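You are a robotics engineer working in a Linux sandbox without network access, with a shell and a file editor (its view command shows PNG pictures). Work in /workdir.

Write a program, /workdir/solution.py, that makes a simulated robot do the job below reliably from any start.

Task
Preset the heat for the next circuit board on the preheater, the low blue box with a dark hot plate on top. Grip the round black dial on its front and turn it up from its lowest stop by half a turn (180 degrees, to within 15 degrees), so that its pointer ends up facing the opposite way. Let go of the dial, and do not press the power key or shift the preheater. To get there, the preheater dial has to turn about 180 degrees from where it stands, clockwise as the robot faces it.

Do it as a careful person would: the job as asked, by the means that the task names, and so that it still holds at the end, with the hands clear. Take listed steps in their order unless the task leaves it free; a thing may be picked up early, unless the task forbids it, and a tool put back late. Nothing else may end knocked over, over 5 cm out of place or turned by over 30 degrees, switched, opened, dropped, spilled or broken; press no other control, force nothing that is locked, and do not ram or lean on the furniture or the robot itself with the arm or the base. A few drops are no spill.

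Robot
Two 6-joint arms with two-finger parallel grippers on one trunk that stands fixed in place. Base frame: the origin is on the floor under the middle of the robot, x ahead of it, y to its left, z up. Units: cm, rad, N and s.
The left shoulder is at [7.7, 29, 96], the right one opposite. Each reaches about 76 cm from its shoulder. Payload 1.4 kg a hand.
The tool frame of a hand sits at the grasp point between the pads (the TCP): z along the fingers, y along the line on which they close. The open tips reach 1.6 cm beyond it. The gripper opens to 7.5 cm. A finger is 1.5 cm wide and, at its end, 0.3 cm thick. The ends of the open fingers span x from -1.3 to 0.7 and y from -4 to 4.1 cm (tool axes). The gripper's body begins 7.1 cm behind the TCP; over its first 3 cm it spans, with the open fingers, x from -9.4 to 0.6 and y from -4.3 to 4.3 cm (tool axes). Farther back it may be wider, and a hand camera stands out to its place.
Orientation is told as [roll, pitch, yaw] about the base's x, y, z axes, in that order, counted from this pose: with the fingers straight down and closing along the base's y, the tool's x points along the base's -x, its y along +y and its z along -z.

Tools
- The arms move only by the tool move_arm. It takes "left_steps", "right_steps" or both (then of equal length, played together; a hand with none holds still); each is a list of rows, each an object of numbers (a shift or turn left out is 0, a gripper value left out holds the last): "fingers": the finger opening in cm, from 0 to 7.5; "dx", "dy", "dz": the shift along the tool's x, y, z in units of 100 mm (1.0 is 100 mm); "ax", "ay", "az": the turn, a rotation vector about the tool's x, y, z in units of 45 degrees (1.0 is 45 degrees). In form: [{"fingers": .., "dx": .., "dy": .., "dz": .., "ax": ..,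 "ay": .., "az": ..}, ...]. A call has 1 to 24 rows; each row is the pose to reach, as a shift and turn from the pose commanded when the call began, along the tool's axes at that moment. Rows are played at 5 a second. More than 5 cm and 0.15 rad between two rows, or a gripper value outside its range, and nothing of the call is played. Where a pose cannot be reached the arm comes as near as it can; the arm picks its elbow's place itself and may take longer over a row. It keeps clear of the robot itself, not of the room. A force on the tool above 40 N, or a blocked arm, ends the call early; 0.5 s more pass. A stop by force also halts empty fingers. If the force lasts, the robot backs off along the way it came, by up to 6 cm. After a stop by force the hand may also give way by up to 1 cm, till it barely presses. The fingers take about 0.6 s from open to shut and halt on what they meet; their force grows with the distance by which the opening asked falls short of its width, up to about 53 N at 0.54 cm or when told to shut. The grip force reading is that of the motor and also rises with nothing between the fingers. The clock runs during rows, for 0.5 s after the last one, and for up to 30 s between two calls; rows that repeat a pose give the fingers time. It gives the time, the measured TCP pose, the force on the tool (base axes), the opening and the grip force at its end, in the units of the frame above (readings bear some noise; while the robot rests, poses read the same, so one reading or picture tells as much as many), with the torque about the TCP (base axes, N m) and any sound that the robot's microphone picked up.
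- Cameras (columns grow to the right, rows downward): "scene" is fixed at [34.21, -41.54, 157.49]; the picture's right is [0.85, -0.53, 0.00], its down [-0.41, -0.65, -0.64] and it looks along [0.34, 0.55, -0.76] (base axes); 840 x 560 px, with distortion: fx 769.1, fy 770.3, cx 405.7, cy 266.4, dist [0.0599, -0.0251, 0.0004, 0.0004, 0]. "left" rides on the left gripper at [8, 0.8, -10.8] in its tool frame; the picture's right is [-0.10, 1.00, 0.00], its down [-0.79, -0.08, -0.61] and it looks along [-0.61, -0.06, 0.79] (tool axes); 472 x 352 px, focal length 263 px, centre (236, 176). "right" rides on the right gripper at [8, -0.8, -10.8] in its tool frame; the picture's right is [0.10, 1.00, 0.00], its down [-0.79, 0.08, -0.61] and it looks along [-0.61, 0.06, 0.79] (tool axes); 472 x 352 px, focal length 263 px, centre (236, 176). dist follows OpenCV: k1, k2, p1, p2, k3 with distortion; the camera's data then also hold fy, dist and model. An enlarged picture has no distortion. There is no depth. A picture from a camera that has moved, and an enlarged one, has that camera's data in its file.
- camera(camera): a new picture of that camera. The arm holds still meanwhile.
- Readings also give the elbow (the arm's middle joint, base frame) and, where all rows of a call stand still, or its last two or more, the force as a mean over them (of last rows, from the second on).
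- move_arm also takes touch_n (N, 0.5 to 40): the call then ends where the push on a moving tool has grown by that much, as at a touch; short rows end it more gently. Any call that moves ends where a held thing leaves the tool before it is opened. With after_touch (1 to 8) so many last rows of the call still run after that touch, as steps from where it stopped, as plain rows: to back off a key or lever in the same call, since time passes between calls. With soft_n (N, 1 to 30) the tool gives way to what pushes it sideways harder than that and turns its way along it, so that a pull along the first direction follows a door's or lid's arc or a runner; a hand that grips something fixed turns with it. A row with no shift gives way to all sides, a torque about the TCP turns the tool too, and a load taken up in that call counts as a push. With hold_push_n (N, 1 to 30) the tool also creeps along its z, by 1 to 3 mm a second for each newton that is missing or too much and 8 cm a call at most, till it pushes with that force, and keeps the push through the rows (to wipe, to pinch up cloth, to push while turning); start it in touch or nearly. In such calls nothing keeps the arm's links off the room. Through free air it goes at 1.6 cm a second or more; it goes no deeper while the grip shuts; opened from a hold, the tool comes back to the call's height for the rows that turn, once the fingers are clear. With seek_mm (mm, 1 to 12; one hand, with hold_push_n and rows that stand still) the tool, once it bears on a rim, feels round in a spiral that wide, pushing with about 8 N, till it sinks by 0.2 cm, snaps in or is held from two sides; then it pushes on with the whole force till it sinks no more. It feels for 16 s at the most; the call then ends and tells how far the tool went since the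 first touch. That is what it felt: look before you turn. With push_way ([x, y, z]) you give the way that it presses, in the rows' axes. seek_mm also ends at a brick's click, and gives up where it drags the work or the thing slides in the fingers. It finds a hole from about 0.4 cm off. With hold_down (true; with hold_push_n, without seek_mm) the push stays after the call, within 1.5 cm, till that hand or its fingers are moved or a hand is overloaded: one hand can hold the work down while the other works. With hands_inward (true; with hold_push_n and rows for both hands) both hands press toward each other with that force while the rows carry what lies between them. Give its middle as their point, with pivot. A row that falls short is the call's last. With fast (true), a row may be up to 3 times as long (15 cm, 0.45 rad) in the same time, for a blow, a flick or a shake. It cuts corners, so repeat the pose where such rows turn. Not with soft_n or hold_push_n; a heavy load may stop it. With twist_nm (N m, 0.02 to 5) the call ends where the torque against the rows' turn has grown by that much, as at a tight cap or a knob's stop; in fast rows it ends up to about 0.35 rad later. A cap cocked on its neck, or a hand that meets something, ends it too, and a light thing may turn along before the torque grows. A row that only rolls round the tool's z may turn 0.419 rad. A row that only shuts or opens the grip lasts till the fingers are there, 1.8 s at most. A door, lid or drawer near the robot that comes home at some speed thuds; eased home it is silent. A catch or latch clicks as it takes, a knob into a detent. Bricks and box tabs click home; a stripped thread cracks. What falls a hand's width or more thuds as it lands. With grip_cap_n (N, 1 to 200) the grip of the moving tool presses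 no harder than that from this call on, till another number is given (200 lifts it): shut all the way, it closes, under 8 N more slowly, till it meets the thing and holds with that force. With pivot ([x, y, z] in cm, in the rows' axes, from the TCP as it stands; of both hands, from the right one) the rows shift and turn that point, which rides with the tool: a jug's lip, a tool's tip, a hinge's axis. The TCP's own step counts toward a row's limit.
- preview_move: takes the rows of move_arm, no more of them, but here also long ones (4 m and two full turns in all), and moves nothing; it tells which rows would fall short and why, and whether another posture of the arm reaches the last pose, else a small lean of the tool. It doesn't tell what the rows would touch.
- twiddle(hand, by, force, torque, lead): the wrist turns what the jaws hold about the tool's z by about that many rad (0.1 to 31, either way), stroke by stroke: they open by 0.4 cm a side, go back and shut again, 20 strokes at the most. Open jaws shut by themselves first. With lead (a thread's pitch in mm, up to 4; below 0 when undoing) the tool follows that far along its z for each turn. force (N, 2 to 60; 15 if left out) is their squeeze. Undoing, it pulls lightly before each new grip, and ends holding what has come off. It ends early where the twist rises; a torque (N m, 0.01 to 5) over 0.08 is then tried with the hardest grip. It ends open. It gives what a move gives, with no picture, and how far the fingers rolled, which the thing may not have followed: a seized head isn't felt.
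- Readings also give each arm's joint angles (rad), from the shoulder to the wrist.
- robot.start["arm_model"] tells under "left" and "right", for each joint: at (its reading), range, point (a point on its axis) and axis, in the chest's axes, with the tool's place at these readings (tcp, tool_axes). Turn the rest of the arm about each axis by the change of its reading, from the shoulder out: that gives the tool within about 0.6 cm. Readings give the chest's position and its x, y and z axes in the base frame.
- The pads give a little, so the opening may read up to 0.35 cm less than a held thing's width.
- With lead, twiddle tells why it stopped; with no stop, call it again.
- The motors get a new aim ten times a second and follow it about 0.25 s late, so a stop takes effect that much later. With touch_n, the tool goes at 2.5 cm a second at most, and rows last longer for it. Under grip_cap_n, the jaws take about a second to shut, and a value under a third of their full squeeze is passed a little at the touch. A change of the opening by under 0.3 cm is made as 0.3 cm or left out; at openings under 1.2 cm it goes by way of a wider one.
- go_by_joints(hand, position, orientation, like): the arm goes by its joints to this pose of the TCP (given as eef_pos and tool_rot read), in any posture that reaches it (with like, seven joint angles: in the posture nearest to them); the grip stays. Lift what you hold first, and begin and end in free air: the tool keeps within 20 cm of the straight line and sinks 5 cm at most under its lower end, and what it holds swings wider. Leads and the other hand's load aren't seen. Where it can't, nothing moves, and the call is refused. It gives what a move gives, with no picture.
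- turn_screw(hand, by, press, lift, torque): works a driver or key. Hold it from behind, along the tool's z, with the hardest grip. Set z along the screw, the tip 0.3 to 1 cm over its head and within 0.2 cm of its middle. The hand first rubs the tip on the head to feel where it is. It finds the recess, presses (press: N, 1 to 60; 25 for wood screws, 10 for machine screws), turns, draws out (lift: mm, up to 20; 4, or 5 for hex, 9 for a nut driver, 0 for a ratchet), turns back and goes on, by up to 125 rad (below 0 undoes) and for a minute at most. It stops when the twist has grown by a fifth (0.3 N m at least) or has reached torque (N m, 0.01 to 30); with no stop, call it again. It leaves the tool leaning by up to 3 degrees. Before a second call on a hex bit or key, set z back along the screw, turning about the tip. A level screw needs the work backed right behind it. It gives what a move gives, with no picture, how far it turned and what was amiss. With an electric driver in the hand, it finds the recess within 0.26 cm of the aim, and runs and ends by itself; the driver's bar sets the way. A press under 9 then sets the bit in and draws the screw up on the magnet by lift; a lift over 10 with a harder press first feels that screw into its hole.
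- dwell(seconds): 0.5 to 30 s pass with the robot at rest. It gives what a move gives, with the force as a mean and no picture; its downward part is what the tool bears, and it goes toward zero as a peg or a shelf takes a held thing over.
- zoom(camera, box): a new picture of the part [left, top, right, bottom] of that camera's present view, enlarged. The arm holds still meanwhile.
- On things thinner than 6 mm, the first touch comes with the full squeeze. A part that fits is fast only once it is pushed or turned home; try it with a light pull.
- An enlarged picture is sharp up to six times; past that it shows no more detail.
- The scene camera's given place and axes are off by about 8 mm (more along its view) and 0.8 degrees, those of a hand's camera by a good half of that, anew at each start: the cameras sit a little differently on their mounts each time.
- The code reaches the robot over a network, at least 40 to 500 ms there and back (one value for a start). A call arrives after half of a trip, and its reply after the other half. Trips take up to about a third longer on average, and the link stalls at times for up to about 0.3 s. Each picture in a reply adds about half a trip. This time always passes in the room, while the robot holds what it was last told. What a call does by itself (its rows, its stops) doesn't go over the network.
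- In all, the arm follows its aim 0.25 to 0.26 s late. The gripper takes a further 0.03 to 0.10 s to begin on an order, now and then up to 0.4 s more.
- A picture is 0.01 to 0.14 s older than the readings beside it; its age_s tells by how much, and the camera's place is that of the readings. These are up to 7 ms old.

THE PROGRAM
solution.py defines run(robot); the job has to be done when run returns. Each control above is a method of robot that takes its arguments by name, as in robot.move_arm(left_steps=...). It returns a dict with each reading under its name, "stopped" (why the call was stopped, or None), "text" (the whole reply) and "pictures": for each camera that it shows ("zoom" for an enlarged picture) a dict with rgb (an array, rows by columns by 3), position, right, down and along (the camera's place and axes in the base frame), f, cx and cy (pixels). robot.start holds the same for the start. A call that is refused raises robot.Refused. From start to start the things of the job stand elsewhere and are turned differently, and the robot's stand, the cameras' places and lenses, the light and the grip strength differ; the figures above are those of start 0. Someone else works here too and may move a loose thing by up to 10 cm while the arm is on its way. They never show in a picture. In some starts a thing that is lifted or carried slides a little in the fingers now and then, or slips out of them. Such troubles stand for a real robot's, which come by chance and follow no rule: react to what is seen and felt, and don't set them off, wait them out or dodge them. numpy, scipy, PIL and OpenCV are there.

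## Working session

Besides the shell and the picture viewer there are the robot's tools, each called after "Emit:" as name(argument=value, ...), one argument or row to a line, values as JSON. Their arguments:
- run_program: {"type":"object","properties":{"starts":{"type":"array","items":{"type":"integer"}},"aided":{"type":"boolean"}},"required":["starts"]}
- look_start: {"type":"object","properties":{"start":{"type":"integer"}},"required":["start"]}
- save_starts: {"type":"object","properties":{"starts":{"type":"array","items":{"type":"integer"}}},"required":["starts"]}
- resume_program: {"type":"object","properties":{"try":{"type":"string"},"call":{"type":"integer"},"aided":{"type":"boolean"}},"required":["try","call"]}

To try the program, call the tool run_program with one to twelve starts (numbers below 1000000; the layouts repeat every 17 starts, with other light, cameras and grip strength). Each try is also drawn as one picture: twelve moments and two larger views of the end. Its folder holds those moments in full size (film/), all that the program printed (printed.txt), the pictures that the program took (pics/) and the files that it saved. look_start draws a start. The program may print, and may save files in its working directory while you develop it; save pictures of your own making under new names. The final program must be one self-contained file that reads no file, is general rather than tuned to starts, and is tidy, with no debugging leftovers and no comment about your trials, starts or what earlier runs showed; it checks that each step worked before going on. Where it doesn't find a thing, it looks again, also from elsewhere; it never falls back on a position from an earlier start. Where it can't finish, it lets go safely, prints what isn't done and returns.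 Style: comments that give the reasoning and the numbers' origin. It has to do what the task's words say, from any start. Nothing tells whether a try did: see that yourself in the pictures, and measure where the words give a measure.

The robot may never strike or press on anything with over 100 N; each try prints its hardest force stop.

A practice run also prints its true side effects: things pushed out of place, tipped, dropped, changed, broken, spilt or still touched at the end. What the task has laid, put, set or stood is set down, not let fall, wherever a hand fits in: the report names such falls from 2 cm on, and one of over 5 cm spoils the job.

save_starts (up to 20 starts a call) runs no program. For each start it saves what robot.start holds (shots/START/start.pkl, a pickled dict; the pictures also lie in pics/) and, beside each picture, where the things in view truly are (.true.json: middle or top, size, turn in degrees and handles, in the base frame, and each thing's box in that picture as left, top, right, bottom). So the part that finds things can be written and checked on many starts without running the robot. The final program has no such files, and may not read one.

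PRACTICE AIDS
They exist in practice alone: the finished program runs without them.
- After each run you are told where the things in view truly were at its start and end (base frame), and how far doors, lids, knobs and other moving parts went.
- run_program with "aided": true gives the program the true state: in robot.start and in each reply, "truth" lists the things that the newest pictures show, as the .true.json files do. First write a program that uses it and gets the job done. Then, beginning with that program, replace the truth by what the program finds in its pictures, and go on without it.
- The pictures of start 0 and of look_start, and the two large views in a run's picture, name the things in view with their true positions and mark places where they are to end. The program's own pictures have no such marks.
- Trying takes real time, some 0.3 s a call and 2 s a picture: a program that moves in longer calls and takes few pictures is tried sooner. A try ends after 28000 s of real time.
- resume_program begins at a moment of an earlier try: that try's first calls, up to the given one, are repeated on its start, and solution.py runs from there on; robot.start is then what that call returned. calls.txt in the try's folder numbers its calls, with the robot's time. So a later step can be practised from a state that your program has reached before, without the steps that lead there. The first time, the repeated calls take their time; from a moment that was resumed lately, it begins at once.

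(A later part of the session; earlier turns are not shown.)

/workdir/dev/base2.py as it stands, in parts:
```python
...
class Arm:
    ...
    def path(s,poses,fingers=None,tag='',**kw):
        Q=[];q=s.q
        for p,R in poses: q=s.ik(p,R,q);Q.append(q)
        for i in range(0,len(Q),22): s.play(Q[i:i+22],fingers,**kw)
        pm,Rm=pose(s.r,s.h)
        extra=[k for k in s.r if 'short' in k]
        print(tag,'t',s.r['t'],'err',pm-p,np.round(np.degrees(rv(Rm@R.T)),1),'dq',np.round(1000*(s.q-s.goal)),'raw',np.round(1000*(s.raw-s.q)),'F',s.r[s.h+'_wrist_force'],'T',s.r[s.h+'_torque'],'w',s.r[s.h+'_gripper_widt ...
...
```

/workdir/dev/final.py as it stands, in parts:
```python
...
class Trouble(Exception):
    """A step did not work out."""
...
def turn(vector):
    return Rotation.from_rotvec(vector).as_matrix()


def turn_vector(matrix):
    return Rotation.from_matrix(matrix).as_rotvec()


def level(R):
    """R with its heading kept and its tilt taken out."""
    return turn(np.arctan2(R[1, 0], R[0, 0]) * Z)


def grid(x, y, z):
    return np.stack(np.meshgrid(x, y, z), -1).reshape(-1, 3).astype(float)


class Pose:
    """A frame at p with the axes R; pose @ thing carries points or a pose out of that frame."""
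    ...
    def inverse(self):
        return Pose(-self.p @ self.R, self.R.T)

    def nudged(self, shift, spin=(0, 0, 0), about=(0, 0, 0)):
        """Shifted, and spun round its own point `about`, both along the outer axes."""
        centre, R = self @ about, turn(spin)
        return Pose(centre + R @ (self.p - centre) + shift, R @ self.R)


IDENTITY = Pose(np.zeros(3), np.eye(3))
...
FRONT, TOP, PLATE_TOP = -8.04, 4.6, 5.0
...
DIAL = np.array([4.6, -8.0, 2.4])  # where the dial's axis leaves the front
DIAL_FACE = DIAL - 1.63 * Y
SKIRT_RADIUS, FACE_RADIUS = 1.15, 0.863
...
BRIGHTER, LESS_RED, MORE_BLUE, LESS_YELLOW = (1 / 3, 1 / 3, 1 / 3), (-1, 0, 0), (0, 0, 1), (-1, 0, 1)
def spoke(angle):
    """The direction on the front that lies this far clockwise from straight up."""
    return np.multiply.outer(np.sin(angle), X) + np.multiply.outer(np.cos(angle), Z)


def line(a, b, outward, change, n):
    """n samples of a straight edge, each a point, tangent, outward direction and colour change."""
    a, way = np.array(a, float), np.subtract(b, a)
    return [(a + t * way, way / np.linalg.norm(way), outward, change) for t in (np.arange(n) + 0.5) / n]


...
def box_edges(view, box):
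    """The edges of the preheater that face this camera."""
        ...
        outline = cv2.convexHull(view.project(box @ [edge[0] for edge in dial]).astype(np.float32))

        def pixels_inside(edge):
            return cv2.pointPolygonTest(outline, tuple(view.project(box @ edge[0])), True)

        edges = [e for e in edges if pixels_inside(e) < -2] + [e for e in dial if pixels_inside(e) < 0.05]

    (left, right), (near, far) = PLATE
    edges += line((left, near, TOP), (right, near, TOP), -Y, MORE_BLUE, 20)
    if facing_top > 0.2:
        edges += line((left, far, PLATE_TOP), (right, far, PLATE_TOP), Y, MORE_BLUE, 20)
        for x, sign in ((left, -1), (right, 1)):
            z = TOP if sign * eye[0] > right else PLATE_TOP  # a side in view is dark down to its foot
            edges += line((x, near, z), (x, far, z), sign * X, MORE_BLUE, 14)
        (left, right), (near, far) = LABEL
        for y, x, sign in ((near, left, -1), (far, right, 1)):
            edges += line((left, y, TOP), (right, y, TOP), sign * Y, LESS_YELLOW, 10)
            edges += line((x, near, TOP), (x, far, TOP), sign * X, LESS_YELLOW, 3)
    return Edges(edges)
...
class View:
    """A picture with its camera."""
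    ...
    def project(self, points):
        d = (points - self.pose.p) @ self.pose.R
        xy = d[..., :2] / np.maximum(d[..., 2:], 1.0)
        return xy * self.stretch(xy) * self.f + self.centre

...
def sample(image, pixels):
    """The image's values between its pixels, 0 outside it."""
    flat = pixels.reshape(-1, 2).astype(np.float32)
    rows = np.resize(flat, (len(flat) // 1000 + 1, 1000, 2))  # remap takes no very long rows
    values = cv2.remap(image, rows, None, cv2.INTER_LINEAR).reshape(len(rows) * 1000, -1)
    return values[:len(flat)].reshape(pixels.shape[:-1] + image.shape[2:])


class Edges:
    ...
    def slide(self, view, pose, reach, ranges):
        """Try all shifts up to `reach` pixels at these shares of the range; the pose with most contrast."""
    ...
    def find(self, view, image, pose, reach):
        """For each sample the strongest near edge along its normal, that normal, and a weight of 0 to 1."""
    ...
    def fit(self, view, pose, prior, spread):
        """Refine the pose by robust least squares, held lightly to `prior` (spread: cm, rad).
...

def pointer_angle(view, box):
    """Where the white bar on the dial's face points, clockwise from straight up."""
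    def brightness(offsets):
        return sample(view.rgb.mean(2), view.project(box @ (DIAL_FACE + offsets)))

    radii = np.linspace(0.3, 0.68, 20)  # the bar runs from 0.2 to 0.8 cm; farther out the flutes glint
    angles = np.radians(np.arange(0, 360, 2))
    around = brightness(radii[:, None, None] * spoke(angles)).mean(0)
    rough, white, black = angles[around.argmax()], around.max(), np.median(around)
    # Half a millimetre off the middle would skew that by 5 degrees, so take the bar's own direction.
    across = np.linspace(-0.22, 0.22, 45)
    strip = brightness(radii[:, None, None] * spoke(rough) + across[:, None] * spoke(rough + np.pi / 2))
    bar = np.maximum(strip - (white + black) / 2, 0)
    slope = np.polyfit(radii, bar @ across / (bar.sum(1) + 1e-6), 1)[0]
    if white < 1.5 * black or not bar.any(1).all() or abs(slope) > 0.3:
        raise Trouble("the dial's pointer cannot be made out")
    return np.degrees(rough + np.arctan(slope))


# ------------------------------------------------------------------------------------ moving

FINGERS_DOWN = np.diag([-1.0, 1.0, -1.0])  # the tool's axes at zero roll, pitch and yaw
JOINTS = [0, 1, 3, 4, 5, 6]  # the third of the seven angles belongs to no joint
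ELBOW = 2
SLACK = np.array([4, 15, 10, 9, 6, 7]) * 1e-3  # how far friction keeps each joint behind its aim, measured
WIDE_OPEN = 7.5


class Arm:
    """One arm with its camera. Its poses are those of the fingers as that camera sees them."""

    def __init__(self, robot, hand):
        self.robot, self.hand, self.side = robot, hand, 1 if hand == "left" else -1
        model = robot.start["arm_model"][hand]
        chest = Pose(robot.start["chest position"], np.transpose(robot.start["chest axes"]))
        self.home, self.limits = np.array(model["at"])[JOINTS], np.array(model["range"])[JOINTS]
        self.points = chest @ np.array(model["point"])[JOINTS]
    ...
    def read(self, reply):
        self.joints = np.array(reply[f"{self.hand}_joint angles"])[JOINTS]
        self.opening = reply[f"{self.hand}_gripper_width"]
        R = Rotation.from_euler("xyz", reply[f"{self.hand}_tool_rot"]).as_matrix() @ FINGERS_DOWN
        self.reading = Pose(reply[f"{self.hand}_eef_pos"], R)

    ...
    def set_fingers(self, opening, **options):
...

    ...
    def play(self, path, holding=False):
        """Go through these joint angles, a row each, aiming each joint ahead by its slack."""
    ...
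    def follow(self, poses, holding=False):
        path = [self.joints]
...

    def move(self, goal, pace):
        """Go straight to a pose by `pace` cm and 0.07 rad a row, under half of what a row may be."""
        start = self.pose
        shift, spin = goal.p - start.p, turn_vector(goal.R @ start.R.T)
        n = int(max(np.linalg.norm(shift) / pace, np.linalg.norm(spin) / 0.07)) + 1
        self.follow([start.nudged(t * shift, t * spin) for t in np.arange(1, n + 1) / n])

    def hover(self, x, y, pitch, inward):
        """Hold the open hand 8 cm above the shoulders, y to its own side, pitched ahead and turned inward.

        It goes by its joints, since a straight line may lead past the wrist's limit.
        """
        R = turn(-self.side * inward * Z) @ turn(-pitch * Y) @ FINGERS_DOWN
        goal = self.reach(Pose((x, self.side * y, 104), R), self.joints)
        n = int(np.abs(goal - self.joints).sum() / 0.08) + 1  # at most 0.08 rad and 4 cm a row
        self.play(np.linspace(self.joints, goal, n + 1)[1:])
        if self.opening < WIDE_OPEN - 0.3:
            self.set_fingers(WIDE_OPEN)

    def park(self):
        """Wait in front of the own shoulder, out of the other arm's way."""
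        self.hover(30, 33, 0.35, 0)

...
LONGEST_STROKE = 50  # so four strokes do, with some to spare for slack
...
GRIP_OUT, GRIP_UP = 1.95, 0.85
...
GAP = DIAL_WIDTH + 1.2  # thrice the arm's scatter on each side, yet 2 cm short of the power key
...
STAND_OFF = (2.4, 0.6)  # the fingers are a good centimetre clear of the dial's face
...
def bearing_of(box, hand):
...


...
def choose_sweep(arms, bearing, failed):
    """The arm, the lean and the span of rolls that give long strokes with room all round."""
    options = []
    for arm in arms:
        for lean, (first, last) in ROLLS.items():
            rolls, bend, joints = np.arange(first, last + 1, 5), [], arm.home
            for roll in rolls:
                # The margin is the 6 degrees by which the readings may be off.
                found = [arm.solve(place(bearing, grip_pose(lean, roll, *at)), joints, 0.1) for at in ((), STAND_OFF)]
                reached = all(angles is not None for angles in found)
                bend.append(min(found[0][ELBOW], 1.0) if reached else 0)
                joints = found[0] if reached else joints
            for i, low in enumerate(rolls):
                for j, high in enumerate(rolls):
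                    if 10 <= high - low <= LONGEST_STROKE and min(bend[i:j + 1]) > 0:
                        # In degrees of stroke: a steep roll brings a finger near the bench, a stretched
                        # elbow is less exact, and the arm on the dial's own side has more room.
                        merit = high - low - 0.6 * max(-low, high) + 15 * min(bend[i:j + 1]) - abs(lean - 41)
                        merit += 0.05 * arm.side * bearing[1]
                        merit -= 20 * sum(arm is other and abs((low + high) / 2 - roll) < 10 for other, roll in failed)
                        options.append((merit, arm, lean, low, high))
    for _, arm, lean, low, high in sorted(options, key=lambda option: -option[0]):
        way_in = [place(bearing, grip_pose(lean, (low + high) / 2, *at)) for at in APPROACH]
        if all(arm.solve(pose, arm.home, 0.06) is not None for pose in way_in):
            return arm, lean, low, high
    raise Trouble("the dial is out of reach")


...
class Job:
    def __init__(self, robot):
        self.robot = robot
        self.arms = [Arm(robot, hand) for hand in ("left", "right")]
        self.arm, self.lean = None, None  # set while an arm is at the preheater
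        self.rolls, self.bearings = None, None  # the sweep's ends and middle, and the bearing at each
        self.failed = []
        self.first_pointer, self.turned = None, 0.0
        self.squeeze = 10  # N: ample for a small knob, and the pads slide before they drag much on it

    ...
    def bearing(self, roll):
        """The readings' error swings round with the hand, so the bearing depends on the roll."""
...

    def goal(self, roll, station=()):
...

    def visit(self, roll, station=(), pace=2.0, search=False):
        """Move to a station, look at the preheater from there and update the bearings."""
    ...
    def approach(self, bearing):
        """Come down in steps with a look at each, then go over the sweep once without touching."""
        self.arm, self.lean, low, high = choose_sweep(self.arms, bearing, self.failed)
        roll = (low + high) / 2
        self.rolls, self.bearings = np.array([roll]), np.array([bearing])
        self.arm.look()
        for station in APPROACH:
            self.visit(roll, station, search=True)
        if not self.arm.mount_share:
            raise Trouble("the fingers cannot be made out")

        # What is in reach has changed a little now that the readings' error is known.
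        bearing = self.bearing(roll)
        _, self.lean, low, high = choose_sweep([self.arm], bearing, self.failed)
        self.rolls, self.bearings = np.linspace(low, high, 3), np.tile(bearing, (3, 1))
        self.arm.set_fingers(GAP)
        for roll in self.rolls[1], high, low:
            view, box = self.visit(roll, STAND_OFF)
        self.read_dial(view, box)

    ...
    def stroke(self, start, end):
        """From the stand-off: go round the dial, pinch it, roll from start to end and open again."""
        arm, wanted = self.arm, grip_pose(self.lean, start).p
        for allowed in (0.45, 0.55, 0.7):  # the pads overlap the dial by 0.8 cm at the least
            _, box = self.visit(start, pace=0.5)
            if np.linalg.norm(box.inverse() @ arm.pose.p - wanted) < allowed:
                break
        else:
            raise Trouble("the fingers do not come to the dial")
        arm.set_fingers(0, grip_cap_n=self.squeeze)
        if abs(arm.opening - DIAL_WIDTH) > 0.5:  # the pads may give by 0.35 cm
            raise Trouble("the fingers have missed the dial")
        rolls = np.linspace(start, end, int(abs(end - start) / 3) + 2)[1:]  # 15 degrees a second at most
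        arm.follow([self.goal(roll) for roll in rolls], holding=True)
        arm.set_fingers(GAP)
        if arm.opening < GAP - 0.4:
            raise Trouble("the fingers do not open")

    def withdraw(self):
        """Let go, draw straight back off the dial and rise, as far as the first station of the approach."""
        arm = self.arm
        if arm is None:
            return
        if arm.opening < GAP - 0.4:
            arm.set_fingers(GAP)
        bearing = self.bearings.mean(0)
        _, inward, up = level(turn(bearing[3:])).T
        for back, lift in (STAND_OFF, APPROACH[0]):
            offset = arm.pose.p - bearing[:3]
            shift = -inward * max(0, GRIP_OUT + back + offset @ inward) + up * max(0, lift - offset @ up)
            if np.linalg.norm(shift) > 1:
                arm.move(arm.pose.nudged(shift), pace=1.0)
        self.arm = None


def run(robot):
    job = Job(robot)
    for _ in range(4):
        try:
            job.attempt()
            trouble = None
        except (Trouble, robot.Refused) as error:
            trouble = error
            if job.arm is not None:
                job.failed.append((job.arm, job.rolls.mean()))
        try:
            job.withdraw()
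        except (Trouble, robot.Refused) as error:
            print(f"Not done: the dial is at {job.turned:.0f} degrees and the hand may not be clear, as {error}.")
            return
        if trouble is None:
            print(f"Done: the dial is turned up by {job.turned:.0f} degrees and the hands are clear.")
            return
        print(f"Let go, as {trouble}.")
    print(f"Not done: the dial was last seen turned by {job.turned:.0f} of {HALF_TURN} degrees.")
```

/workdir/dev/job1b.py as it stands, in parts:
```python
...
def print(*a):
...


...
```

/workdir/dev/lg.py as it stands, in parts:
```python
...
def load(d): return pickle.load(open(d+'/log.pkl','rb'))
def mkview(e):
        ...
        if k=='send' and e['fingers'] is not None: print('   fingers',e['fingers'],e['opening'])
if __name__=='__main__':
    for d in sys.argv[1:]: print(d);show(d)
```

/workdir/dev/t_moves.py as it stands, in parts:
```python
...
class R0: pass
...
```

View /tmp/sheet.png

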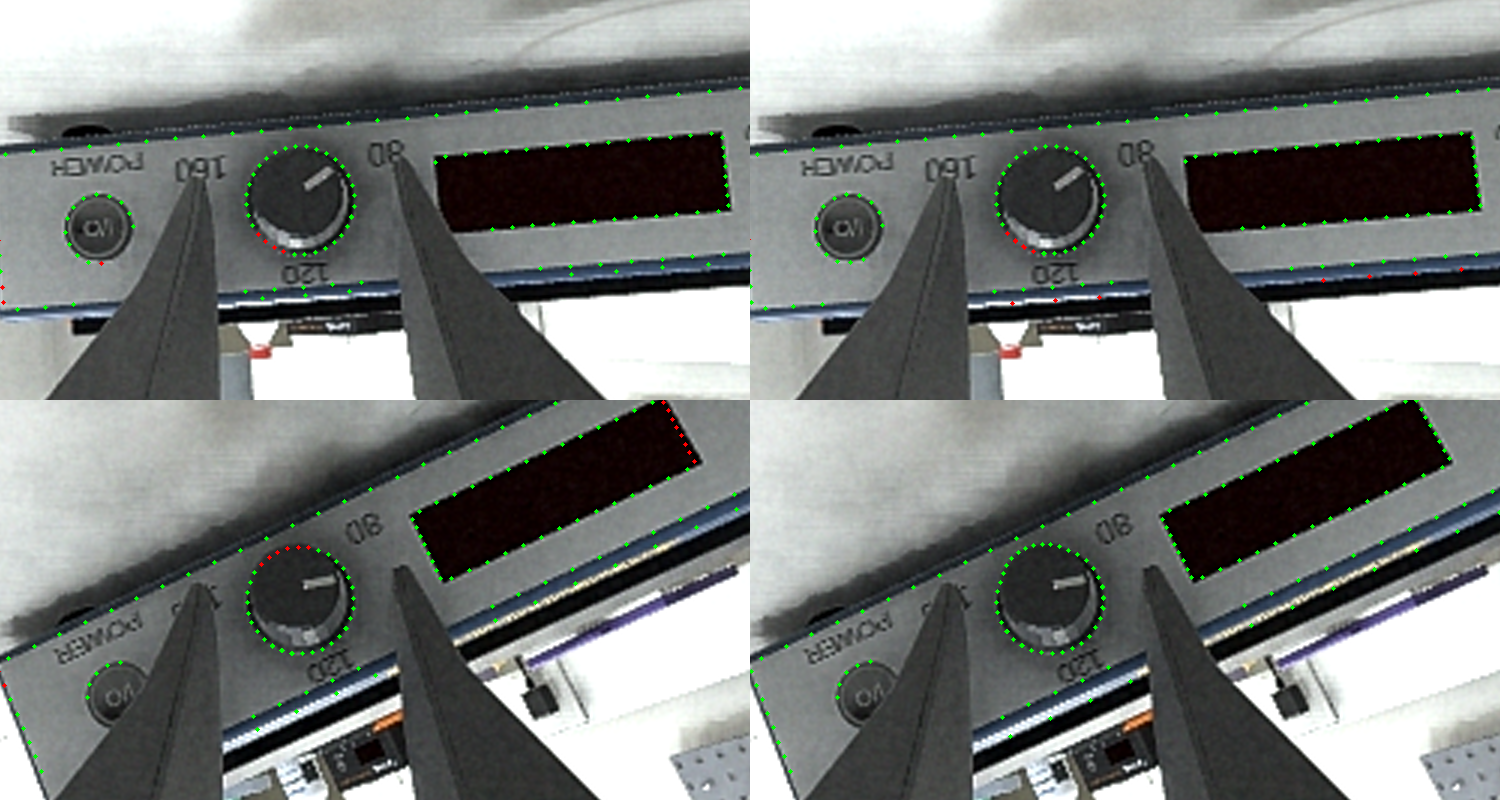

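```bash
cd /workdir/dev; cp final.py final_v1.py; python - <<'E'
s=open('final.py').read()
s=s.replace('''    edges += line((left, near, TOP), (right, near, TOP), -Y, MORE_BLUE, 20)
    if facing_top > 0.2:
''','''    if facing_top > 0.04:  # from lower down it merges with the panel's upper edge
        edges += line((left, near, TOP), (right, near, TOP), -Y, MORE_BLUE, 20)
    if facing_top > 0.2:
''')
open('final.py','w').write(s)
E
cat > an11.py <<'E'
from lg import *
import final
def fit2(self, view, pose, prior, spread):
        image = cv2.GaussianBlur(view.rgb, (0, 0), 0.7)
        about = self.points.mean(0)
        F=np.zeros((6,6));F[:3,:3]=np.eye(3)/spread[0];F[3:,3:]=np.diag(1/np.array(spread[1]))@prior.R.T
        def miss(trial):
            return ((view.project(trial @ self.points) - found) * normal).sum(1)
        for reach in (6, 4, 3, 2, 2):
            found, normal, weight = self.find(view, image, pose, reach)
            for _ in range(3):
                error = miss(pose)
                slope = np.transpose([miss(pose.nudged(d[:3], d[3:], about)) - error for d in 1e-4 * np.eye(6)])
                trust = np.sqrt(weight) / (1 + (3 * error / reach) ** 2)
                off = np.r_[pose @ about - prior @ about, turn_vector(pose.R @ prior.R.T)]
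                system = np.vstack([slope / 1e-4 * trust[:, None], F])
                step = np.linalg.lstsq(system, -np.r_[error * trust, F@off], rcond=None)[0]
                pose = pose.nudged(step[:3], step[3:], about)
        seen = sample(view.free, view.project(pose @ self.points)) > 0.99
        return pose, np.abs(miss(pose)), weight, seen
if __name__=='__main__':
  for d in sys.argv[1:]:
    print(d);ref=None;G={}
    for e in load(d):
        k=e['kind']
        if k=='visit': v=e
        if k=='look': l=e;view,pose=mkview(e)
        if k=='match' and not e['args'] and e['box'] is not None:
            b=Pose(*e['box'])
            if v['station'] in((8,6),(10,11)): G={sp:b.R for sp in (0.04,0.01)};ref=b;continue
            out=''
            for sp in G:
                g=Pose(b@DIAL-G[sp]@DIAL,G[sp])
                ed=box_edges(view,g);c,m,w,seen=fit2(ed,view,ed.slide(view,g,3,(1,)),g,(2,(sp,0.04,0.04)))
                G[sp]=c.R
                on=np.linalg.norm((ed.points-DIAL)[:,::2],axis=1)<SKIRT_RADIUS+0.01
                out+=f" | {np.degrees(turn_vector(ref.R.T@c.R)).round(1)} {(bearing_of(c,pose)-bearing_of(ref,pose))[:3]@level(c.R)}"
                for tol in (0.8,1.2):
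                    good=seen&(m<tol)&(w>0.3);out+=f" {good.sum()/seen.sum():.2f}/{(good&on).sum()/(seen&on).sum():.2f}"
            print(f"{v['roll']:4.0f} {str(v['station']):10} z {(c.inverse()@view.pose.p)[2]:.1f}",out)
E
python an11.py ../runs/016_start1014 ../runs/016_start1011
```

```text
../runs/016_start1014
  35 (5, 2.5)   z 6.6  | [-0.4 -0.1 -0.4] [-0.15  0.01 -0.18] 0.99/0.97 0.99/0.97 | [-0.2 -0.1 -0.4] [-0.15  0.01 -0.2 ] 0.99/0.97 0.99/0.97
  35 (2.4, 0.6) z 4.8  | [-0.9 -0.2 -0.8] [-0.3  -0.17 -0.26] 0.99/1.00 0.99/1.00 | [-0.3 -0.2 -0.8] [-0.3  -0.19 -0.3 ] 0.99/0.97 0.99/1.00
  60 (2.4, 0.6) z 5.2  | [-1.   0.1 -1.6] [-0.54 -0.05 -0.82] 0.97/0.89 0.97/0.89 | [-0.5  0.1 -1.6] [-0.54 -0.06 -0.86] 0.98/0.91 0.98/0.94
  10 (2.4, 0.6) z 4.7  | [-1.2 -0.4  0.5] [-0.38 -0.39  0.42] 0.92/1.00 0.93/1.00 | [-0.6 -0.4  0.5] [-0.38 -0.4   0.38] 0.92/1.00 0.93/1.00
  10 ()         z 4.7  | [-1.1 -0.2  0.9] [-0.24 -0.07  0.24] 0.89/0.76 0.89/0.76 | [-0.7 -0.2  0.8] [-0.24 -0.07  0.23] 0.90/0.78 0.90/0.78
  10 ()         z 4.0  | [-1.6 -0.1  0.8] [-0.29 -0.09  0.31] 0.88/0.73 0.88/0.73 | [-0.9 -0.1  0.8] [-0.29 -0.09  0.27] 0.87/0.69 0.88/0.71
  55 (2.4, 0.6) z 4.9  | [-1.4  0.1 -1. ] [-0.61 -0.31 -0.65] 0.95/0.85 0.96/0.88 | [-0.9  0.1 -1. ] [-0.61 -0.31 -0.68] 0.95/0.85 0.96/0.88
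  10 (2.4, 0.6) z 6.2  | [-1.1 -0.1  1.1] [-0.29 -0.28  0.38] 0.94/1.00 0.94/1.00 | [-1.  -0.1  1.1] [-0.29 -0.28  0.37] 0.94/1.00 0.94/1.00
  10 ()         z 3.7  | [-1.9 -0.2  0.9] [-0.32 -0.12  0.25] 0.81/0.47 0.84/0.58 | [-1.1 -0.2  0.9] [-0.32 -0.13  0.22] 0.81/0.47 0.84/0.58
  10 ()         z 4.5  | [-1.4 -0.1  1. ] [-0.27 -0.1   0.24] 0.91/0.86 0.92/0.90 | [-1.2 -0.1  1. ] [-0.27 -0.1   0.23] 0.92/0.90 0.93/0.95
  55 (2.4, 0.6) z 4.3  | [-1.8  0.  -0.7] [-0.52 -0.4  -0.61] 0.98/0.95 0.99/0.98 | [-1.2 -0.  -0.7] [-0.51 -0.42 -0.65] 0.98/0.95 0.99/0.98
  10 (2.4, 0.6) z 6.1  | [-1.2 -0.1  1.7] [-0.22 -0.31  0.39] 0.93/0.90 0.94/0.97 | [-1.2 -0.1  1.7] [-0.22 -0.31  0.39] 0.93/0.92 0.94/0.97
  10 ()         z 4.3  | [-1.1 -0.1  1.3] [-0.09 -0.15  0.26] 0.89/0.76 0.89/0.76 | [-1.2 -0.1  1.3] [-0.09 -0.14  0.26] 0.89/0.76 0.89/0.76
  53 (2.4, 0.6) z 5.3  | [-0.9  0.1 -0.3] [-0.46 -0.4  -0.59] 0.98/0.95 1.00/1.00 | [-1.1  0.1 -0.3] [-0.46 -0.39 -0.58] 1.00/1.00 1.00/1.00
  10 (2.4, 0.6) z 5.7  | [-1.2 -0.1  1.7] [-0.24 -0.38  0.39] 0.94/0.97 0.95/1.00 | [-1.2 -0.1  1.6] [-0.24 -0.38  0.38] 0.94/0.97 0.95/1.00
  10 ()         z 3.9  | [-1.9 -0.1  1.4] [-0.14 -0.14  0.32] 0.85/0.65 0.86/0.67 | [-1.2 -0.1  1.4] [-0.14 -0.14  0.29] 0.85/0.64 0.86/0.69
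  10 ()         z 4.4  | [-1.  -0.1  1.5] [-0.17 -0.18  0.21] 0.90/0.76 0.90/0.76 | [-1.1 -0.   1.6] [-0.17 -0.17  0.21] 0.90/0.79 0.90/0.79
  10 ()         z 5.0  | [-0.8  0.   1.6] [-0.16 -0.15  0.25] 0.91/0.88 0.92/0.94 | [-1.  -0.   1.6] [-0.16 -0.15  0.26] 0.91/0.88 0.92/0.94
  47 (2.4, 0.6) z 6.0  | [-0.7  0.2  0.3] [-0.39 -0.38 -0.49] 1.00/1.00 1.00/1.00 | [-0.8  0.2  0.2] [-0.39 -0.38 -0.48] 1.00/1.00 1.00/1.00
  25 (5, 2.5)   z 6.4  | [-0.5 -0.  -0.2] [-0.2  -0.19 -0.11] 1.00/1.00 1.00/1.00 | [-0.3 -0.  -0.2] [-0.2  -0.2  -0.14] 1.00/1.00 1.00/1.00
  25 (2.4, 0.6) z 3.8  | [-1.4 -0.3 -0.9] [-0.36 -0.41 -0.16] 0.98/1.00 0.98/1.00 | [-0.4 -0.3 -1. ] [-0.36 -0.43 -0.24] 0.98/1.00 0.98/1.00
  45 (2.4, 0.6) z 5.1  | [-1.2  0.1 -1.6] [-0.42 -0.29 -0.63] 0.96/0.88 0.97/0.90 | [-0.5  0.  -1.5] [-0.42 -0.32 -0.68] 0.97/0.90 0.97/0.90
../runs/016_start1011
  15 (5, 2.5)   z 7.1  | [0.3 0.2 0.1] [-0.01  0.09  0.03] 0.97/0.88 0.99/0.97 | [0.1 0.2 0.2] [-0.01  0.11  0.05] 0.98/0.93 0.99/0.97
  10 (2.4, 0.6) z 4.9  | [-1.3  0.4  0.3] [-0.05  0.27  0.29] 0.83/0.62 0.86/0.71 | [-0.1  0.4  0.4] [-0.05  0.25  0.2 ] 0.83/0.59 0.85/0.68
  35 (2.4, 0.6) z 5.3  | [-1.7  0.4  0.8] [-0.41  0.27  0.24] 0.91/0.71 0.93/0.79 | [-0.3  0.4  0.8] [-0.41  0.22  0.15] 0.89/0.67 0.94/0.81
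 -15 (2.4, 0.6) z 4.2  | [-1.3  0.3  0.8] [0.2  0.06 0.53] 0.85/0.68 0.85/0.68 | [-0.4  0.3  0.7] [0.2  0.05 0.46] 0.84/0.66 0.84/0.66
 -15 ()         z 5.2  | [-0.5  0.4  0.4] [0.23 0.24 0.51] 0.87/0.74 0.87/0.74 | [-0.4  0.4  0.4] [0.22 0.23 0.51] 0.86/0.69 0.86/0.72
  30 (2.4, 0.6) z 5.4  | [-1.4  0.4  0.9] [-0.45  0.    0.22] 0.89/0.68 0.92/0.80 | [-0.6  0.4  0.7] [-0.45 -0.04  0.16] 0.90/0.70 0.95/0.88
 -15 (2.4, 0.6) z 6.1  | [-0.1  0.3  0.9] [ 0.2  -0.02  0.46] 0.89/0.80 0.91/0.89 | [-0.4  0.3  0.9] [ 0.2  -0.02  0.48] 0.89/0.82 0.91/0.91
 -15 ()         z 4.9  | [-0.6  0.4  0.6] [0.26 0.27 0.53] 0.84/0.64 0.85/0.69 | [-0.5  0.4  0.6] [0.26 0.26 0.53] 0.84/0.65 0.86/0.72
 -15 ()         z 3.8  | [-0.9  0.5  0.8] [0.1  0.05 0.55] 0.77/0.42 0.80/0.53 | [-0.5  0.5  0.8] [0.1  0.05 0.54] 0.77/0.42 0.80/0.53
  29 (2.4, 0.6) z 5.0  | [-1.3  0.3  0.7] [-0.41  0.    0.26] 0.95/0.88 0.96/0.90 | [-0.7  0.4  0.8] [-0.41  0.01  0.2 ] 0.95/0.88 0.96/0.90
 -15 (2.4, 0.6) z 5.1  | [-1.1  0.3  1. ] [0.23 0.04 0.53] 0.87/0.76 0.90/0.88 | [-0.7  0.3  1. ] [0.23 0.04 0.5 ] 0.88/0.79 0.91/0.91
 -15 ()         z 5.7  | [-0.8  0.3  0.5] [0.29 0.22 0.51] 0.88/0.76 0.89/0.82 | [-0.4  0.4  0.6] [0.3  0.21 0.5 ] 0.89/0.79 0.89/0.79
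 -15 ()         z 6.0  | [0.1 0.3 0.5] [0.26 0.21 0.49] 0.86/0.64 0.88/0.76 | [-0.2  0.4  0.6] [0.27 0.22 0.5 ] 0.86/0.67 0.89/0.79
  28 (2.4, 0.6) z 5.2  | [-1.3  0.4  0.9] [-0.43  0.02  0.24] 0.91/0.72 0.97/0.93 | [-0.4  0.4  0.9] [-0.42 -0.01  0.19] 0.90/0.68 0.96/0.90
 -15 (2.4, 0.6) z 6.7  | [-0.1  0.2  0.7] [ 0.22 -0.06  0.47] 0.89/0.77 0.91/0.90 | [-0.3  0.2  0.7] [ 0.22 -0.05  0.48] 0.89/0.78 0.91/0.91
 -15 ()         z 7.0  | [0.4 0.3 0.4] [0.29 0.16 0.5 ] 0.90/0.80 0.91/0.87 | [0.  0.3 0.4] [0.28 0.17 0.51] 0.90/0.79 0.91/0.86
 -15 ()         z 7.2  | [0.5 0.3 0.2] [0.24 0.18 0.51] 0.81/0.49 0.87/0.73 | [0.3 0.3 0.2] [0.24 0.19 0.52] 0.82/0.50 0.88/0.75
  26 (2.4, 0.6) z 5.1  | [-1.3  0.4  1.1] [-0.36  0.06  0.23] 0.89/0.68 0.92/0.78 | [-0.   0.4  1. ] [-0.35  0.    0.15] 0.87/0.61 0.93/0.80
```

```bash
cd /workdir/dev; python - <<'E'
s=open('final.py').read()
def sub(a,b,new):
    global s
    i=s.index(a);j=s.index(b,i);s=s[:i]+new+s[j:]
def rep(a,b):
    global s
    assert s.count(a)==1,a
    s=s.replace(a,b)
sub("def pointer_angle","# ------------------------------------------------------------------------------------ moving",'''def pointer_angle(view, box):
    """Where the white bar on the dial's face points, clockwise from straight up."""
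    grey = cv2.GaussianBlur(view.rgb.mean(2), (0, 0), 2.5)  # a quarter of the bar's width, so its middle is brightest

    def brightness(offsets):
        return sample(grey, view.project(box @ (DIAL_FACE + offsets)))

    # The bar runs from 0.2 to 0.8 cm out, and the face's middle is known to within 0.2 cm. Of all rays from
    # near there, only those on the bar are bright from end to end; the glints on the flutes lie across them.
    radii, angles = np.linspace(0.3, 0.68, 20)[:, None, None], np.radians(np.arange(0, 360, 3))
    middles = grid(np.linspace(-0.2, 0.2, 11), 0, np.linspace(-0.2, 0.2, 11))
    rays = brightness(middles[:, None, None] + radii * spoke(angles)).min(1)
    i, j = np.unravel_index(rays.argmax(), rays.shape)
    white, black = rays.max(), np.median(rays)
    # The bar's centre line gives the angle more finely.
    across = np.linspace(-0.2, 0.2, 41)
    strip = brightness(middles[i] + radii * spoke(angles[j]) + across[:, None] * spoke(angles[j] + np.pi / 2))
    bar = np.maximum(strip - (white + black) / 2, 0)
    slope = np.polyfit(radii.ravel(), bar @ across / (bar.sum(1) + 1e-6), 1)[0]
    if white < 1.5 * black or bar[:, [0, -1]].any(1).mean() > 0.3 or abs(slope) > 0.3:  # no narrow, bright bar
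        raise Trouble("the dial's pointer cannot be made out")
    return np.degrees(angles[j] + np.arctan(slope))


''')
rep('''WIDE_OPEN = 7.5

''','''WIDE_OPEN = 7.5


def eased(rows):
    """Shares of a way, a row each, slow at both ends: the soft joints overshoot an abrupt stop.

    The longest row is 1.6 times the mean one.
    """
    return (1 - np.cos(np.linspace(0, np.pi, int(rows) + 2)[1:])) / 2

''')
sub("    def move(self, goal, pace):","    def park(self):",'''    def move(self, goal, pace):
        """Go straight to a pose, by a mean of `pace` cm or 0.06 rad a row (5 cm and 0.15 rad are allowed)."""
        start = self.pose
        shift, spin = goal.p - start.p, turn_vector(goal.R @ start.R.T)
        rows = max(np.linalg.norm(shift) / pace, np.linalg.norm(spin) / 0.06)
        self.follow([start.nudged(t * shift, t * spin) for t in eased(rows)])

    def swing(self, joints):
        """Go by the joints, which works even where a straight line would lead past one of their limits."""
        change = joints - self.joints
        self.play(self.joints + np.outer(eased(np.abs(change).sum() / 0.06), change))

    def hover(self, x, y, pitch, inward):
        """Hold the open hand 8 cm above the shoulders, y to its own side, pitched ahead and turned inward."""
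        R = turn(-self.side * inward * Z) @ turn(-pitch * Y) @ FINGERS_DOWN
        self.swing(self.reach(Pose((x, self.side * y, 104), R), self.joints))
        if self.opening < WIDE_OPEN - 0.3:
            self.set_fingers(WIDE_OPEN)

''')
rep("bend.append(min(found[0][ELBOW], 1.0) if reached else 0)","bend.append(min(angles[ELBOW] for angles in found) if reached else 0)")
rep('''                    if 10 <= high - low <= LONGEST_STROKE and min(bend[i:j + 1]) > 0:
                        # In degrees of stroke: a steep roll brings a finger near the bench, a stretched
                        # elbow is less exact, and the arm on the dial's own side has more room.
                        merit = high - low - 0.6 * max(-low, high) + 15 * min(bend[i:j + 1]) - abs(lean - 41)
''','''                    # Bent by 0.5 rad, the elbow has just under 2 cm of reach to spare.
                    if 10 <= high - low <= LONGEST_STROKE and min(bend[i:j + 1]) > 0.5:
                        # In degrees of stroke: a steep roll brings a finger near the bench, a stretched
                        # elbow is less exact, and the arm on the dial's own side has more room.
                        merit = high - low - 0.6 * max(-low, high) - 25 / min(bend[i:j + 1]) - abs(lean - 41)
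''')
rep('''        self.failed = []
''','''        self.trail = []  # its joint angles at the stations on the way in
        self.failed = []  # the arms and middle rolls with which an attempt went wrong
''')
rep('''            self.visit(roll, station, search=True)
''','''            self.visit(roll, station, search=True)
            self.trail.append(self.arm.joints)
''')
rep('''        rolls = np.linspace(start, end, int(abs(end - start) / 3) + 2)[1:]  # 15 degrees a second at most
''','''        rolls = start + (end - start) * eased(abs(end - start) / 2.5)  # 20 degrees a second at most
''')
sub("    def withdraw(self):","def run(robot):",'''    def withdraw(self):
        """Let go, draw straight back off the dial and leave by the way that the hand came."""
        arm = self.arm
        if arm is None:
            return
        if arm.opening < GAP - 0.4:
            arm.set_fingers(GAP)
        bearing, (back, lift) = self.bearings.mean(0), STAND_OFF
        outward = level(turn(bearing[3:])) @ -Y
        lacking = GRIP_OUT + back - (arm.pose.p - bearing[:3]) @ outward
        if lacking > 1:
            arm.move(arm.pose.nudged(lacking * outward + lift * Z), pace=0.8)
        while self.trail:
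            arm.swing(self.trail.pop())
        self.arm = None


''')
open('final.py','w').write(s)
E
cat > t_ptr.py <<'E'
from lg import *
import final_v1
rng=np.random.default_rng(0)
Z_=[]
for d in sorted(glob.glob('../runs/012_*')):
    try: Z_+=[(d[8:],pic,Pose(p,R),None) for pic,p,R in pickle.load(open(d+'/log.pkl','rb'))['zooms']]
    except Exception as e: pass
for d in sorted(glob.glob('../runs/01[6-9]_*')+glob.glob('../runs/02*')):
    try: Z_+=[(d[8:],e['picture'],Pose(*e['box']),e['angle']) for e in load(d) if e['kind']=='zoom']
    except FileNotFoundError: pass
import time
D=[];t=time.time()
for tag,pic,box,ang in Z_:
    v=View(pic);a=[]
    for k in range(6):
        d=box.R@(rng.uniform(0.1,0.22)*spoke(rng.uniform(0,7))) if k else np.zeros(3)
        try: a.append(pointer_angle(v,box.nudged(d)))
        except Trouble: a.append(np.nan)
    a=np.array(a)
    try: old=final_v1.pointer_angle(v,box)
    except final_v1.Trouble: old=np.nan
    dev=(a-a[0]+180)%360-180;do=(old-a[0]+180)%360-180;D.append(np.r_[do,dev[1:]])
    if not np.abs(D[-1]).max()<1.5: print(tag,a,old)
D=np.array(D);print(len(D),np.nanmean(D,0),np.nanstd(D,0),(time.time()-t)/len(D)/7)
true={1:185,4:179.7,5:178.4,7:178.9,9:182.4,10:181.8,14:179.8,15:181.4,16:179.9,19:174.1}
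for s,v in true.items():
    a=[pointer_angle(View(pic),Pose(p,R)) for pic,p,R in pickle.load(open(f'../runs/012_start{s}/log.pkl','rb'))['zooms']]
    print(s,np.array(a),'err %.1f'%((a[1]-a[0])%360-v))
# the test has to fail where there is no pointer
n=0
for tag,pic,box,ang in Z_:
    for d in ((0,1.63,0),):
        for off in ((2.0,0,0),(0,0,3)):
            try: pointer_angle(View(pic),box.nudged(box.R@(np.array(d)+off)));n+=1
            except Trouble: pass
print('accepted off the dial',n,'of',2*len(Z_))
E
python t_ptr.py; python - <<'E'
import sys;sys.path.insert(0,'/workdir/dev')
from t_moves import *
r=R0();r.start=start(0);a=Arm(r,'left')
P=a.points;print(P, np.linalg.norm(np.diff(P,axis=0),axis=1))
def wrist(e):
    j=a.home.copy();j[2]=e
    link=IDENTITY;pts=[]
    for point,axis,R in zip(a.points,a.axes,turn(a.axes*(j-a.home)[:,None])):
        pts.append(link@point);link=link@Pose(point-R@point,R)
    d=pts[3]-pts[1];d-=(d@a.axes[1])*a.axes[1];return np.linalg.norm(d)
print([(e,round(wrist(e),2)) for e in (-0.3,-0.2,0,0.03,0.1,0.2,0.3,0.4,0.5,0.6,0.8,1.0)])
E
```

```text
016_start1004 [283.73 283.83 283.76 283.75 283.73 283.73] nan
016_start1014 [17.12 17.03 17.14 18.14 17.06 17.12] 24.03422703547497
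016_start1014 [55.64 54.7  55.54 55.5    nan 55.72] nan
016_start1017 [14.67 14.75 16.07 14.78 16.25 14.6 ] 24.166184786978178
42 [0.42 0.01 0.08 0.08 0.11 0.02] [1.83 0.23 0.27 0.25 0.36 0.12] 0.02540716184239809
1 [239.92  64.57] err -0.4
4 [239.92  59.68] err 0.1
5 [239.86  58.4 ] err 0.1
7 [239.58  58.76] err 0.3
9 [239.99  62.45] err 0.1
10 [239.96  61.61] err -0.1
14 [240.08  59.9 ] err 0.0
15 [239.81  61.87] err 0.7
16 [240.2   59.62] err -0.5
19 [240.45  54.32] err -0.2
accepted off the dial 10 of 84
[[  6.01  30.    91.91]
 [  7.73  28.99  96.  ]
 [ 13.49  25.61 121.54]
 [ 35.03  12.99 125.14]
 [ 38.49  10.97 117.77]
 [ 35.09  12.92 114.21]] [ 4.55 26.4  25.23  8.39  5.29]
[(-0.3, np.float64(49.75)), (-0.2, np.float64(50.38)), (0, np.float64(51.25)), (0.03, np.float64(51.34)), (0.1, np.float64(51.5)), (0.2, np.float64(51.61)), (0.3, np.float64(51.6)), (0.4, np.float64(51.46)), (0.5, np.float64(51.19)), (0.6, np.float64(50.79)), (0.8, np.float64(49.62)), (1.0, np.float64(47.95))]
```

```bash
cd /workdir/dev; cat > ed.py <<'E'
class Ed:
    def __init__(self,f='/workdir/dev/final.py'): self.f=f;self.s=open(f).read()
    def sub(self,a,b,new):
        i=self.s.index(a);j=self.s.index(b,i);self.s=self.s[:i]+new+self.s[j:]
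    def rep(self,a,b):
        assert self.s.count(a)==1,(self.s.count(a),a)
        self.s=self.s.replace(a,b)
    def save(self): open(self.f,'w').write(self.s)
E
python - <<'E'
from ed import Ed
e=Ed()
e.rep('''ELBOW = 2
''','''ELBOW, STRAIGHT = 2, 0.24  # the forearm is cranked: by the arm's model, it reaches farthest at this angle
''')
e.rep('''"""Joint angles for a pose, `margin` inside their limits (thrice that for the elbow), or None."""''','''"""Joint angles for a pose, `margin` inside their limits, or None."""''')
e.rep("low[ELBOW] += 2 * margin","low[ELBOW] = STRAIGHT + margin")
e.rep("bend.append(min(angles[ELBOW] for angles in found) if reached else 0)","bend.append(min(angles[ELBOW] for angles in found) - STRAIGHT if reached else 0)")
e.rep('''                    # Bent by 0.5 rad, the elbow has just under 2 cm of reach to spare.
                    if 10 <= high - low <= LONGEST_STROKE and min(bend[i:j + 1]) > 0.5:''','''                    # Bent by 0.4 rad, the elbow has a centimetre of reach to spare.
                    if 10 <= high - low <= LONGEST_STROKE and min(bend[i:j + 1]) > 0.4:''')
e.rep("- 25 / min(bend[i:j + 1])","- 16 / min(bend[i:j + 1])")
e.save()
E
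cat > an12.py <<'E'
from lg import *
rng=np.random.default_rng(1)
def feats(view,guess,ranges,reach=20):
    rough=box_edges(view,guess).slide(view,guess,reach,ranges);ed=box_edges(view,rough)
    b,good,seen=ed.fit(view,rough,guess,(2,0.04))
    on=np.linalg.norm((ed.points-DIAL)[:,::2],axis=1)<SKIRT_RADIUS+0.01
    cr=np.abs(ed.tangents[:,0])<0.8
    return b,[good.sum()/max(seen.sum(),100),(good&on).sum()/max((seen&on).sum(),1),(good&cr).sum()/max((seen&cr).sum(),20)]
T,F=[],[]
for d in sys.argv[2:]:
    for e in load(d):
        k=e['kind']
        if k=='visit': v=e
        if k=='look': l=e
        if k=='match' and not e['args']:
            view,pose=mkview(l)
            g=Pose(*(e['box'] or e['guess']))
            b,f=feats(view,g,(0.98,1,1.02));T.append(f)
            if f[0]<0.78 or f[2]<0.6: print('T',d[-9:],v['roll'],v['station'],np.array(f))
            if rng.random()<float(sys.argv[1]):
              g2=b.nudged(b.R@[rng.choice([-1,1])*rng.uniform(1.5,10),rng.normal(0,1),0],rng.normal(0,0.03)*Z,DIAL)
              for ranges in ((0.98, 1, 1.02), (0.9, 0.93, 0.96), (1.04, 1.07, 1.1)):
                c,f=feats(view,g2,ranges);off=(c@DIAL-b@DIAL)@b.R
                if np.linalg.norm(off)>0.8:
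                    F.append(f)
                    if f[0]>0.6 and f[2]>0.35: print('  F',d[-9:],v['roll'],v['station'],np.array(f),off)
T,F=np.array(T),np.array(F)
print(len(T),'true  pct 0,1,5,50',np.percentile(T,[0,1,5,50],axis=0).T.tolist())
print(len(F),'false pct 50,95,99,100',np.percentile(F,[50,95,99,100],axis=0).T.round(2).tolist())
E
time python an12.py 1 ../runs/016_*
```

```text
T start1004 0.0 (10, 11) [0.2  0.36 0.31]
T start1011 -15.0 () [0.79 0.47 0.58]
T start1011 -15.0 (2.4, 0.6) [0.86 0.72 0.59]
T start1011 -15.0 (2.4, 0.6) [0.76 0.56 0.37]
T start1011 -15.0 () [0.76 0.46 0.5 ]
T start1011 -15.0 () [0.71 0.44 0.37]
91 true  pct 0,1,5,50 [[0.20146520146520147, 0.660414976522359, 0.7983322064457967, 0.949438202247191], [0.358974358974359, 0.4310193871169481, 0.5200757575757575, 0.8636363636363636], [0.30526315789473685, 0.3597946084724005, 0.5826829268292683, 0.9215686274509803]]
257 false pct 50,95,99,100 [[0.43, 0.62, 0.64, 0.65], [0.13, 0.31, 0.5, 0.59], [0.14, 0.27, 0.34, 0.41]]
real	0m20.284s
user	0m18.426s
sys	0m4.961s
```

```bash
cd /workdir/dev; cat > an13.py <<'E'
from lg import *
ims=[]
for d in sys.argv[1:]:
    for e in load(d):
        k=e['kind']
        if k=='visit': v=e
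        if k=='look': l=e
        if k=='match' and not e['args']:
            view,pose=mkview(l);g=Pose(*(e['box'] or e['guess']))
            rough=box_edges(view,g).slide(view,g,20,(0.98,1,1.02));ed=box_edges(view,rough)
            q,good,seen=ed.fit(view,rough,g,(2,0.04));cr=np.abs(ed.tangents[:,0])<0.8
            sc=(good&cr).sum()/max((seen&cr).sum(),20)
            found,normal,w=ed.find(view,cv2.GaussianBlur(view.rgb,(0,0),0.7),q,2)
            im=cv2.resize(np.clip(view.rgb[...,::-1]*2,0,255).astype(np.uint8),None,fx=3,fy=3,interpolation=cv2.INTER_CUBIC)
            for p,g_,s_,w_ in zip(view.project(q@ed.points),good,seen,w):
                if s_: cv2.circle(im,tuple(((p+.5)*3).astype(int).tolist()),2,(0,255,0) if g_ else (0,0,255) if w_>0.3 else (255,0,255),-1)
            u=np.clip(((view.project(q@DIAL)+.5)*3).astype(int),(350,200),(1416-500,1056-200));im=im[u[1]-200:u[1]+200,u[0]-350:u[0]+500].copy()
            cv2.putText(im,'%s %.2f %.2f'%(d[-9:],good.sum()/seen.sum(),sc),(5,20),0,0.6,(0,0,255),2)
            ims.append((sc,im))
ims=[i for _,i in sorted(ims,key=lambda x:x[0])[:4]]
cv2.imwrite('/tmp/sheet.png',np.vstack([np.hstack(ims[:2]),np.hstack(ims[2:])]))
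E
python an13.py ../runs/016_start1011
```

```text
(no output)
```

View /tmp/sheet.png

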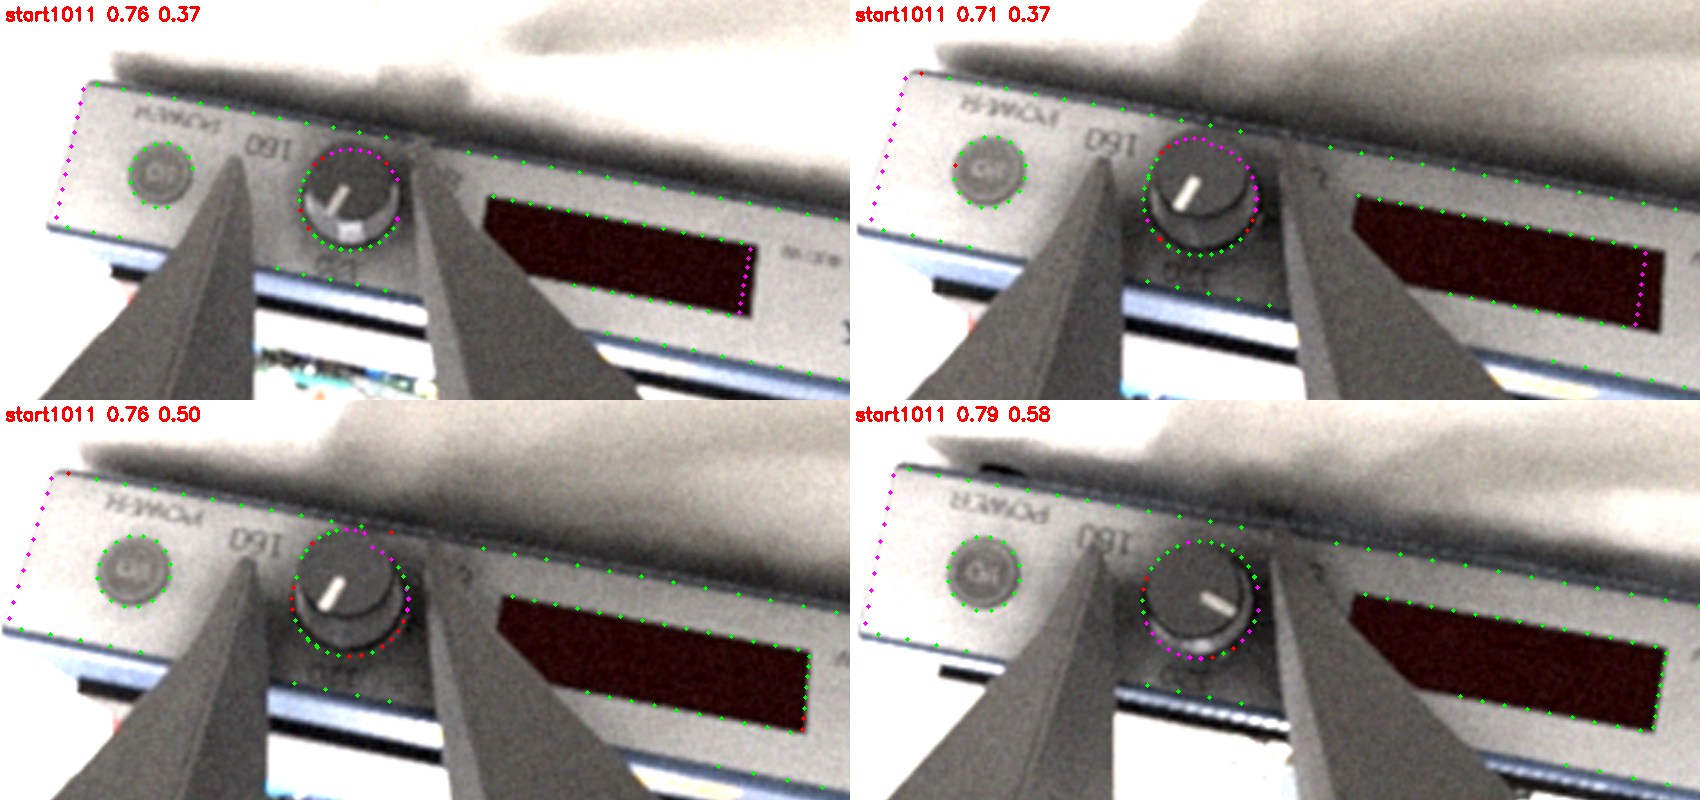

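```bash
cd /workdir/dev; sed -i 's/(good \& on_dial).sum() >= 0.4 \*/(good \& on_dial).sum() >= 0.3 */' final.py; grep -n "on_dial).sum" final.py; sed -i 's/for k in range(6):/for k in range(3):/' t_moves.py; python t_moves.py | tail -19 && cat final.py logwrap.py > ../solution.py
```

```text
323:        if share > best_share and (good & on_dial).sum() >= 0.3 * (seen & on_dial).sum():
0 right (32, 14, 0.7, 0.8) [ 0.47 -0.31  1.95  0.82  1.36 -0.25] 101.88299676128946 26
[1.31 0.05 0.05]
0 0.5s low 97 ['r38:-25..25', 'r41:-25..25', 'r38:-25..25']
1 0.4s low 98 ['l38:-30..20', 'l38:-45..5', 'r38:-25..25']
2 1.6s low 94 ['r41:50..60', 'r41:45..60', 'r41:35..60']
3 1.2s low 96 ['r38:-50..-10', 'r38:-50..-5', 'r38:-50..-20']
4 1.0s low 98 ['l41:-25..25', 'l41:-25..25', 'l41:-25..25']
5 1.2s low 98 ['l41:-20..30', 'l41:-20..30', 'l41:-25..25']
6 0.4s low 96 ['l41:-25..25', 'l41:-25..25', 'l41:-25..25']
7 0.3s low 99 ['r41:-25..25', 'r41:-25..25', 'r41:-25..25']
8 1.2s low 95 ['l41:0..50', 'l41:-15..35', 'l41:-10..40']
9 0.3s low 98 ['l41:-25..25', 'l41:-25..25', 'l41:-25..25']
10 0.6s low 96 ['l41:-25..25', 'l41:-25..25', 'l41:-25..25']
11 1.4s low 95 ['l41:20..60', 'l41:15..60', 'l41:20..60']
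12 1.0s low 97 ['l41:-25..25', 'l41:-25..25', 'l41:-25..25']
13 0.5s low 97 ['l41:-25..25', 'l41:-25..25', 'l41:-25..25']
14 0.9s low 99 ['l41:-25..25', 'l41:-25..25', 'l41:-25..25']
15 0.6s low 97 ['r41:-25..25', 'r41:-25..25', 'r41:-25..25']
16 0.4s low 96 ['l41:-25..25', 'l41:-25..25', 'l41:-25..25']
```

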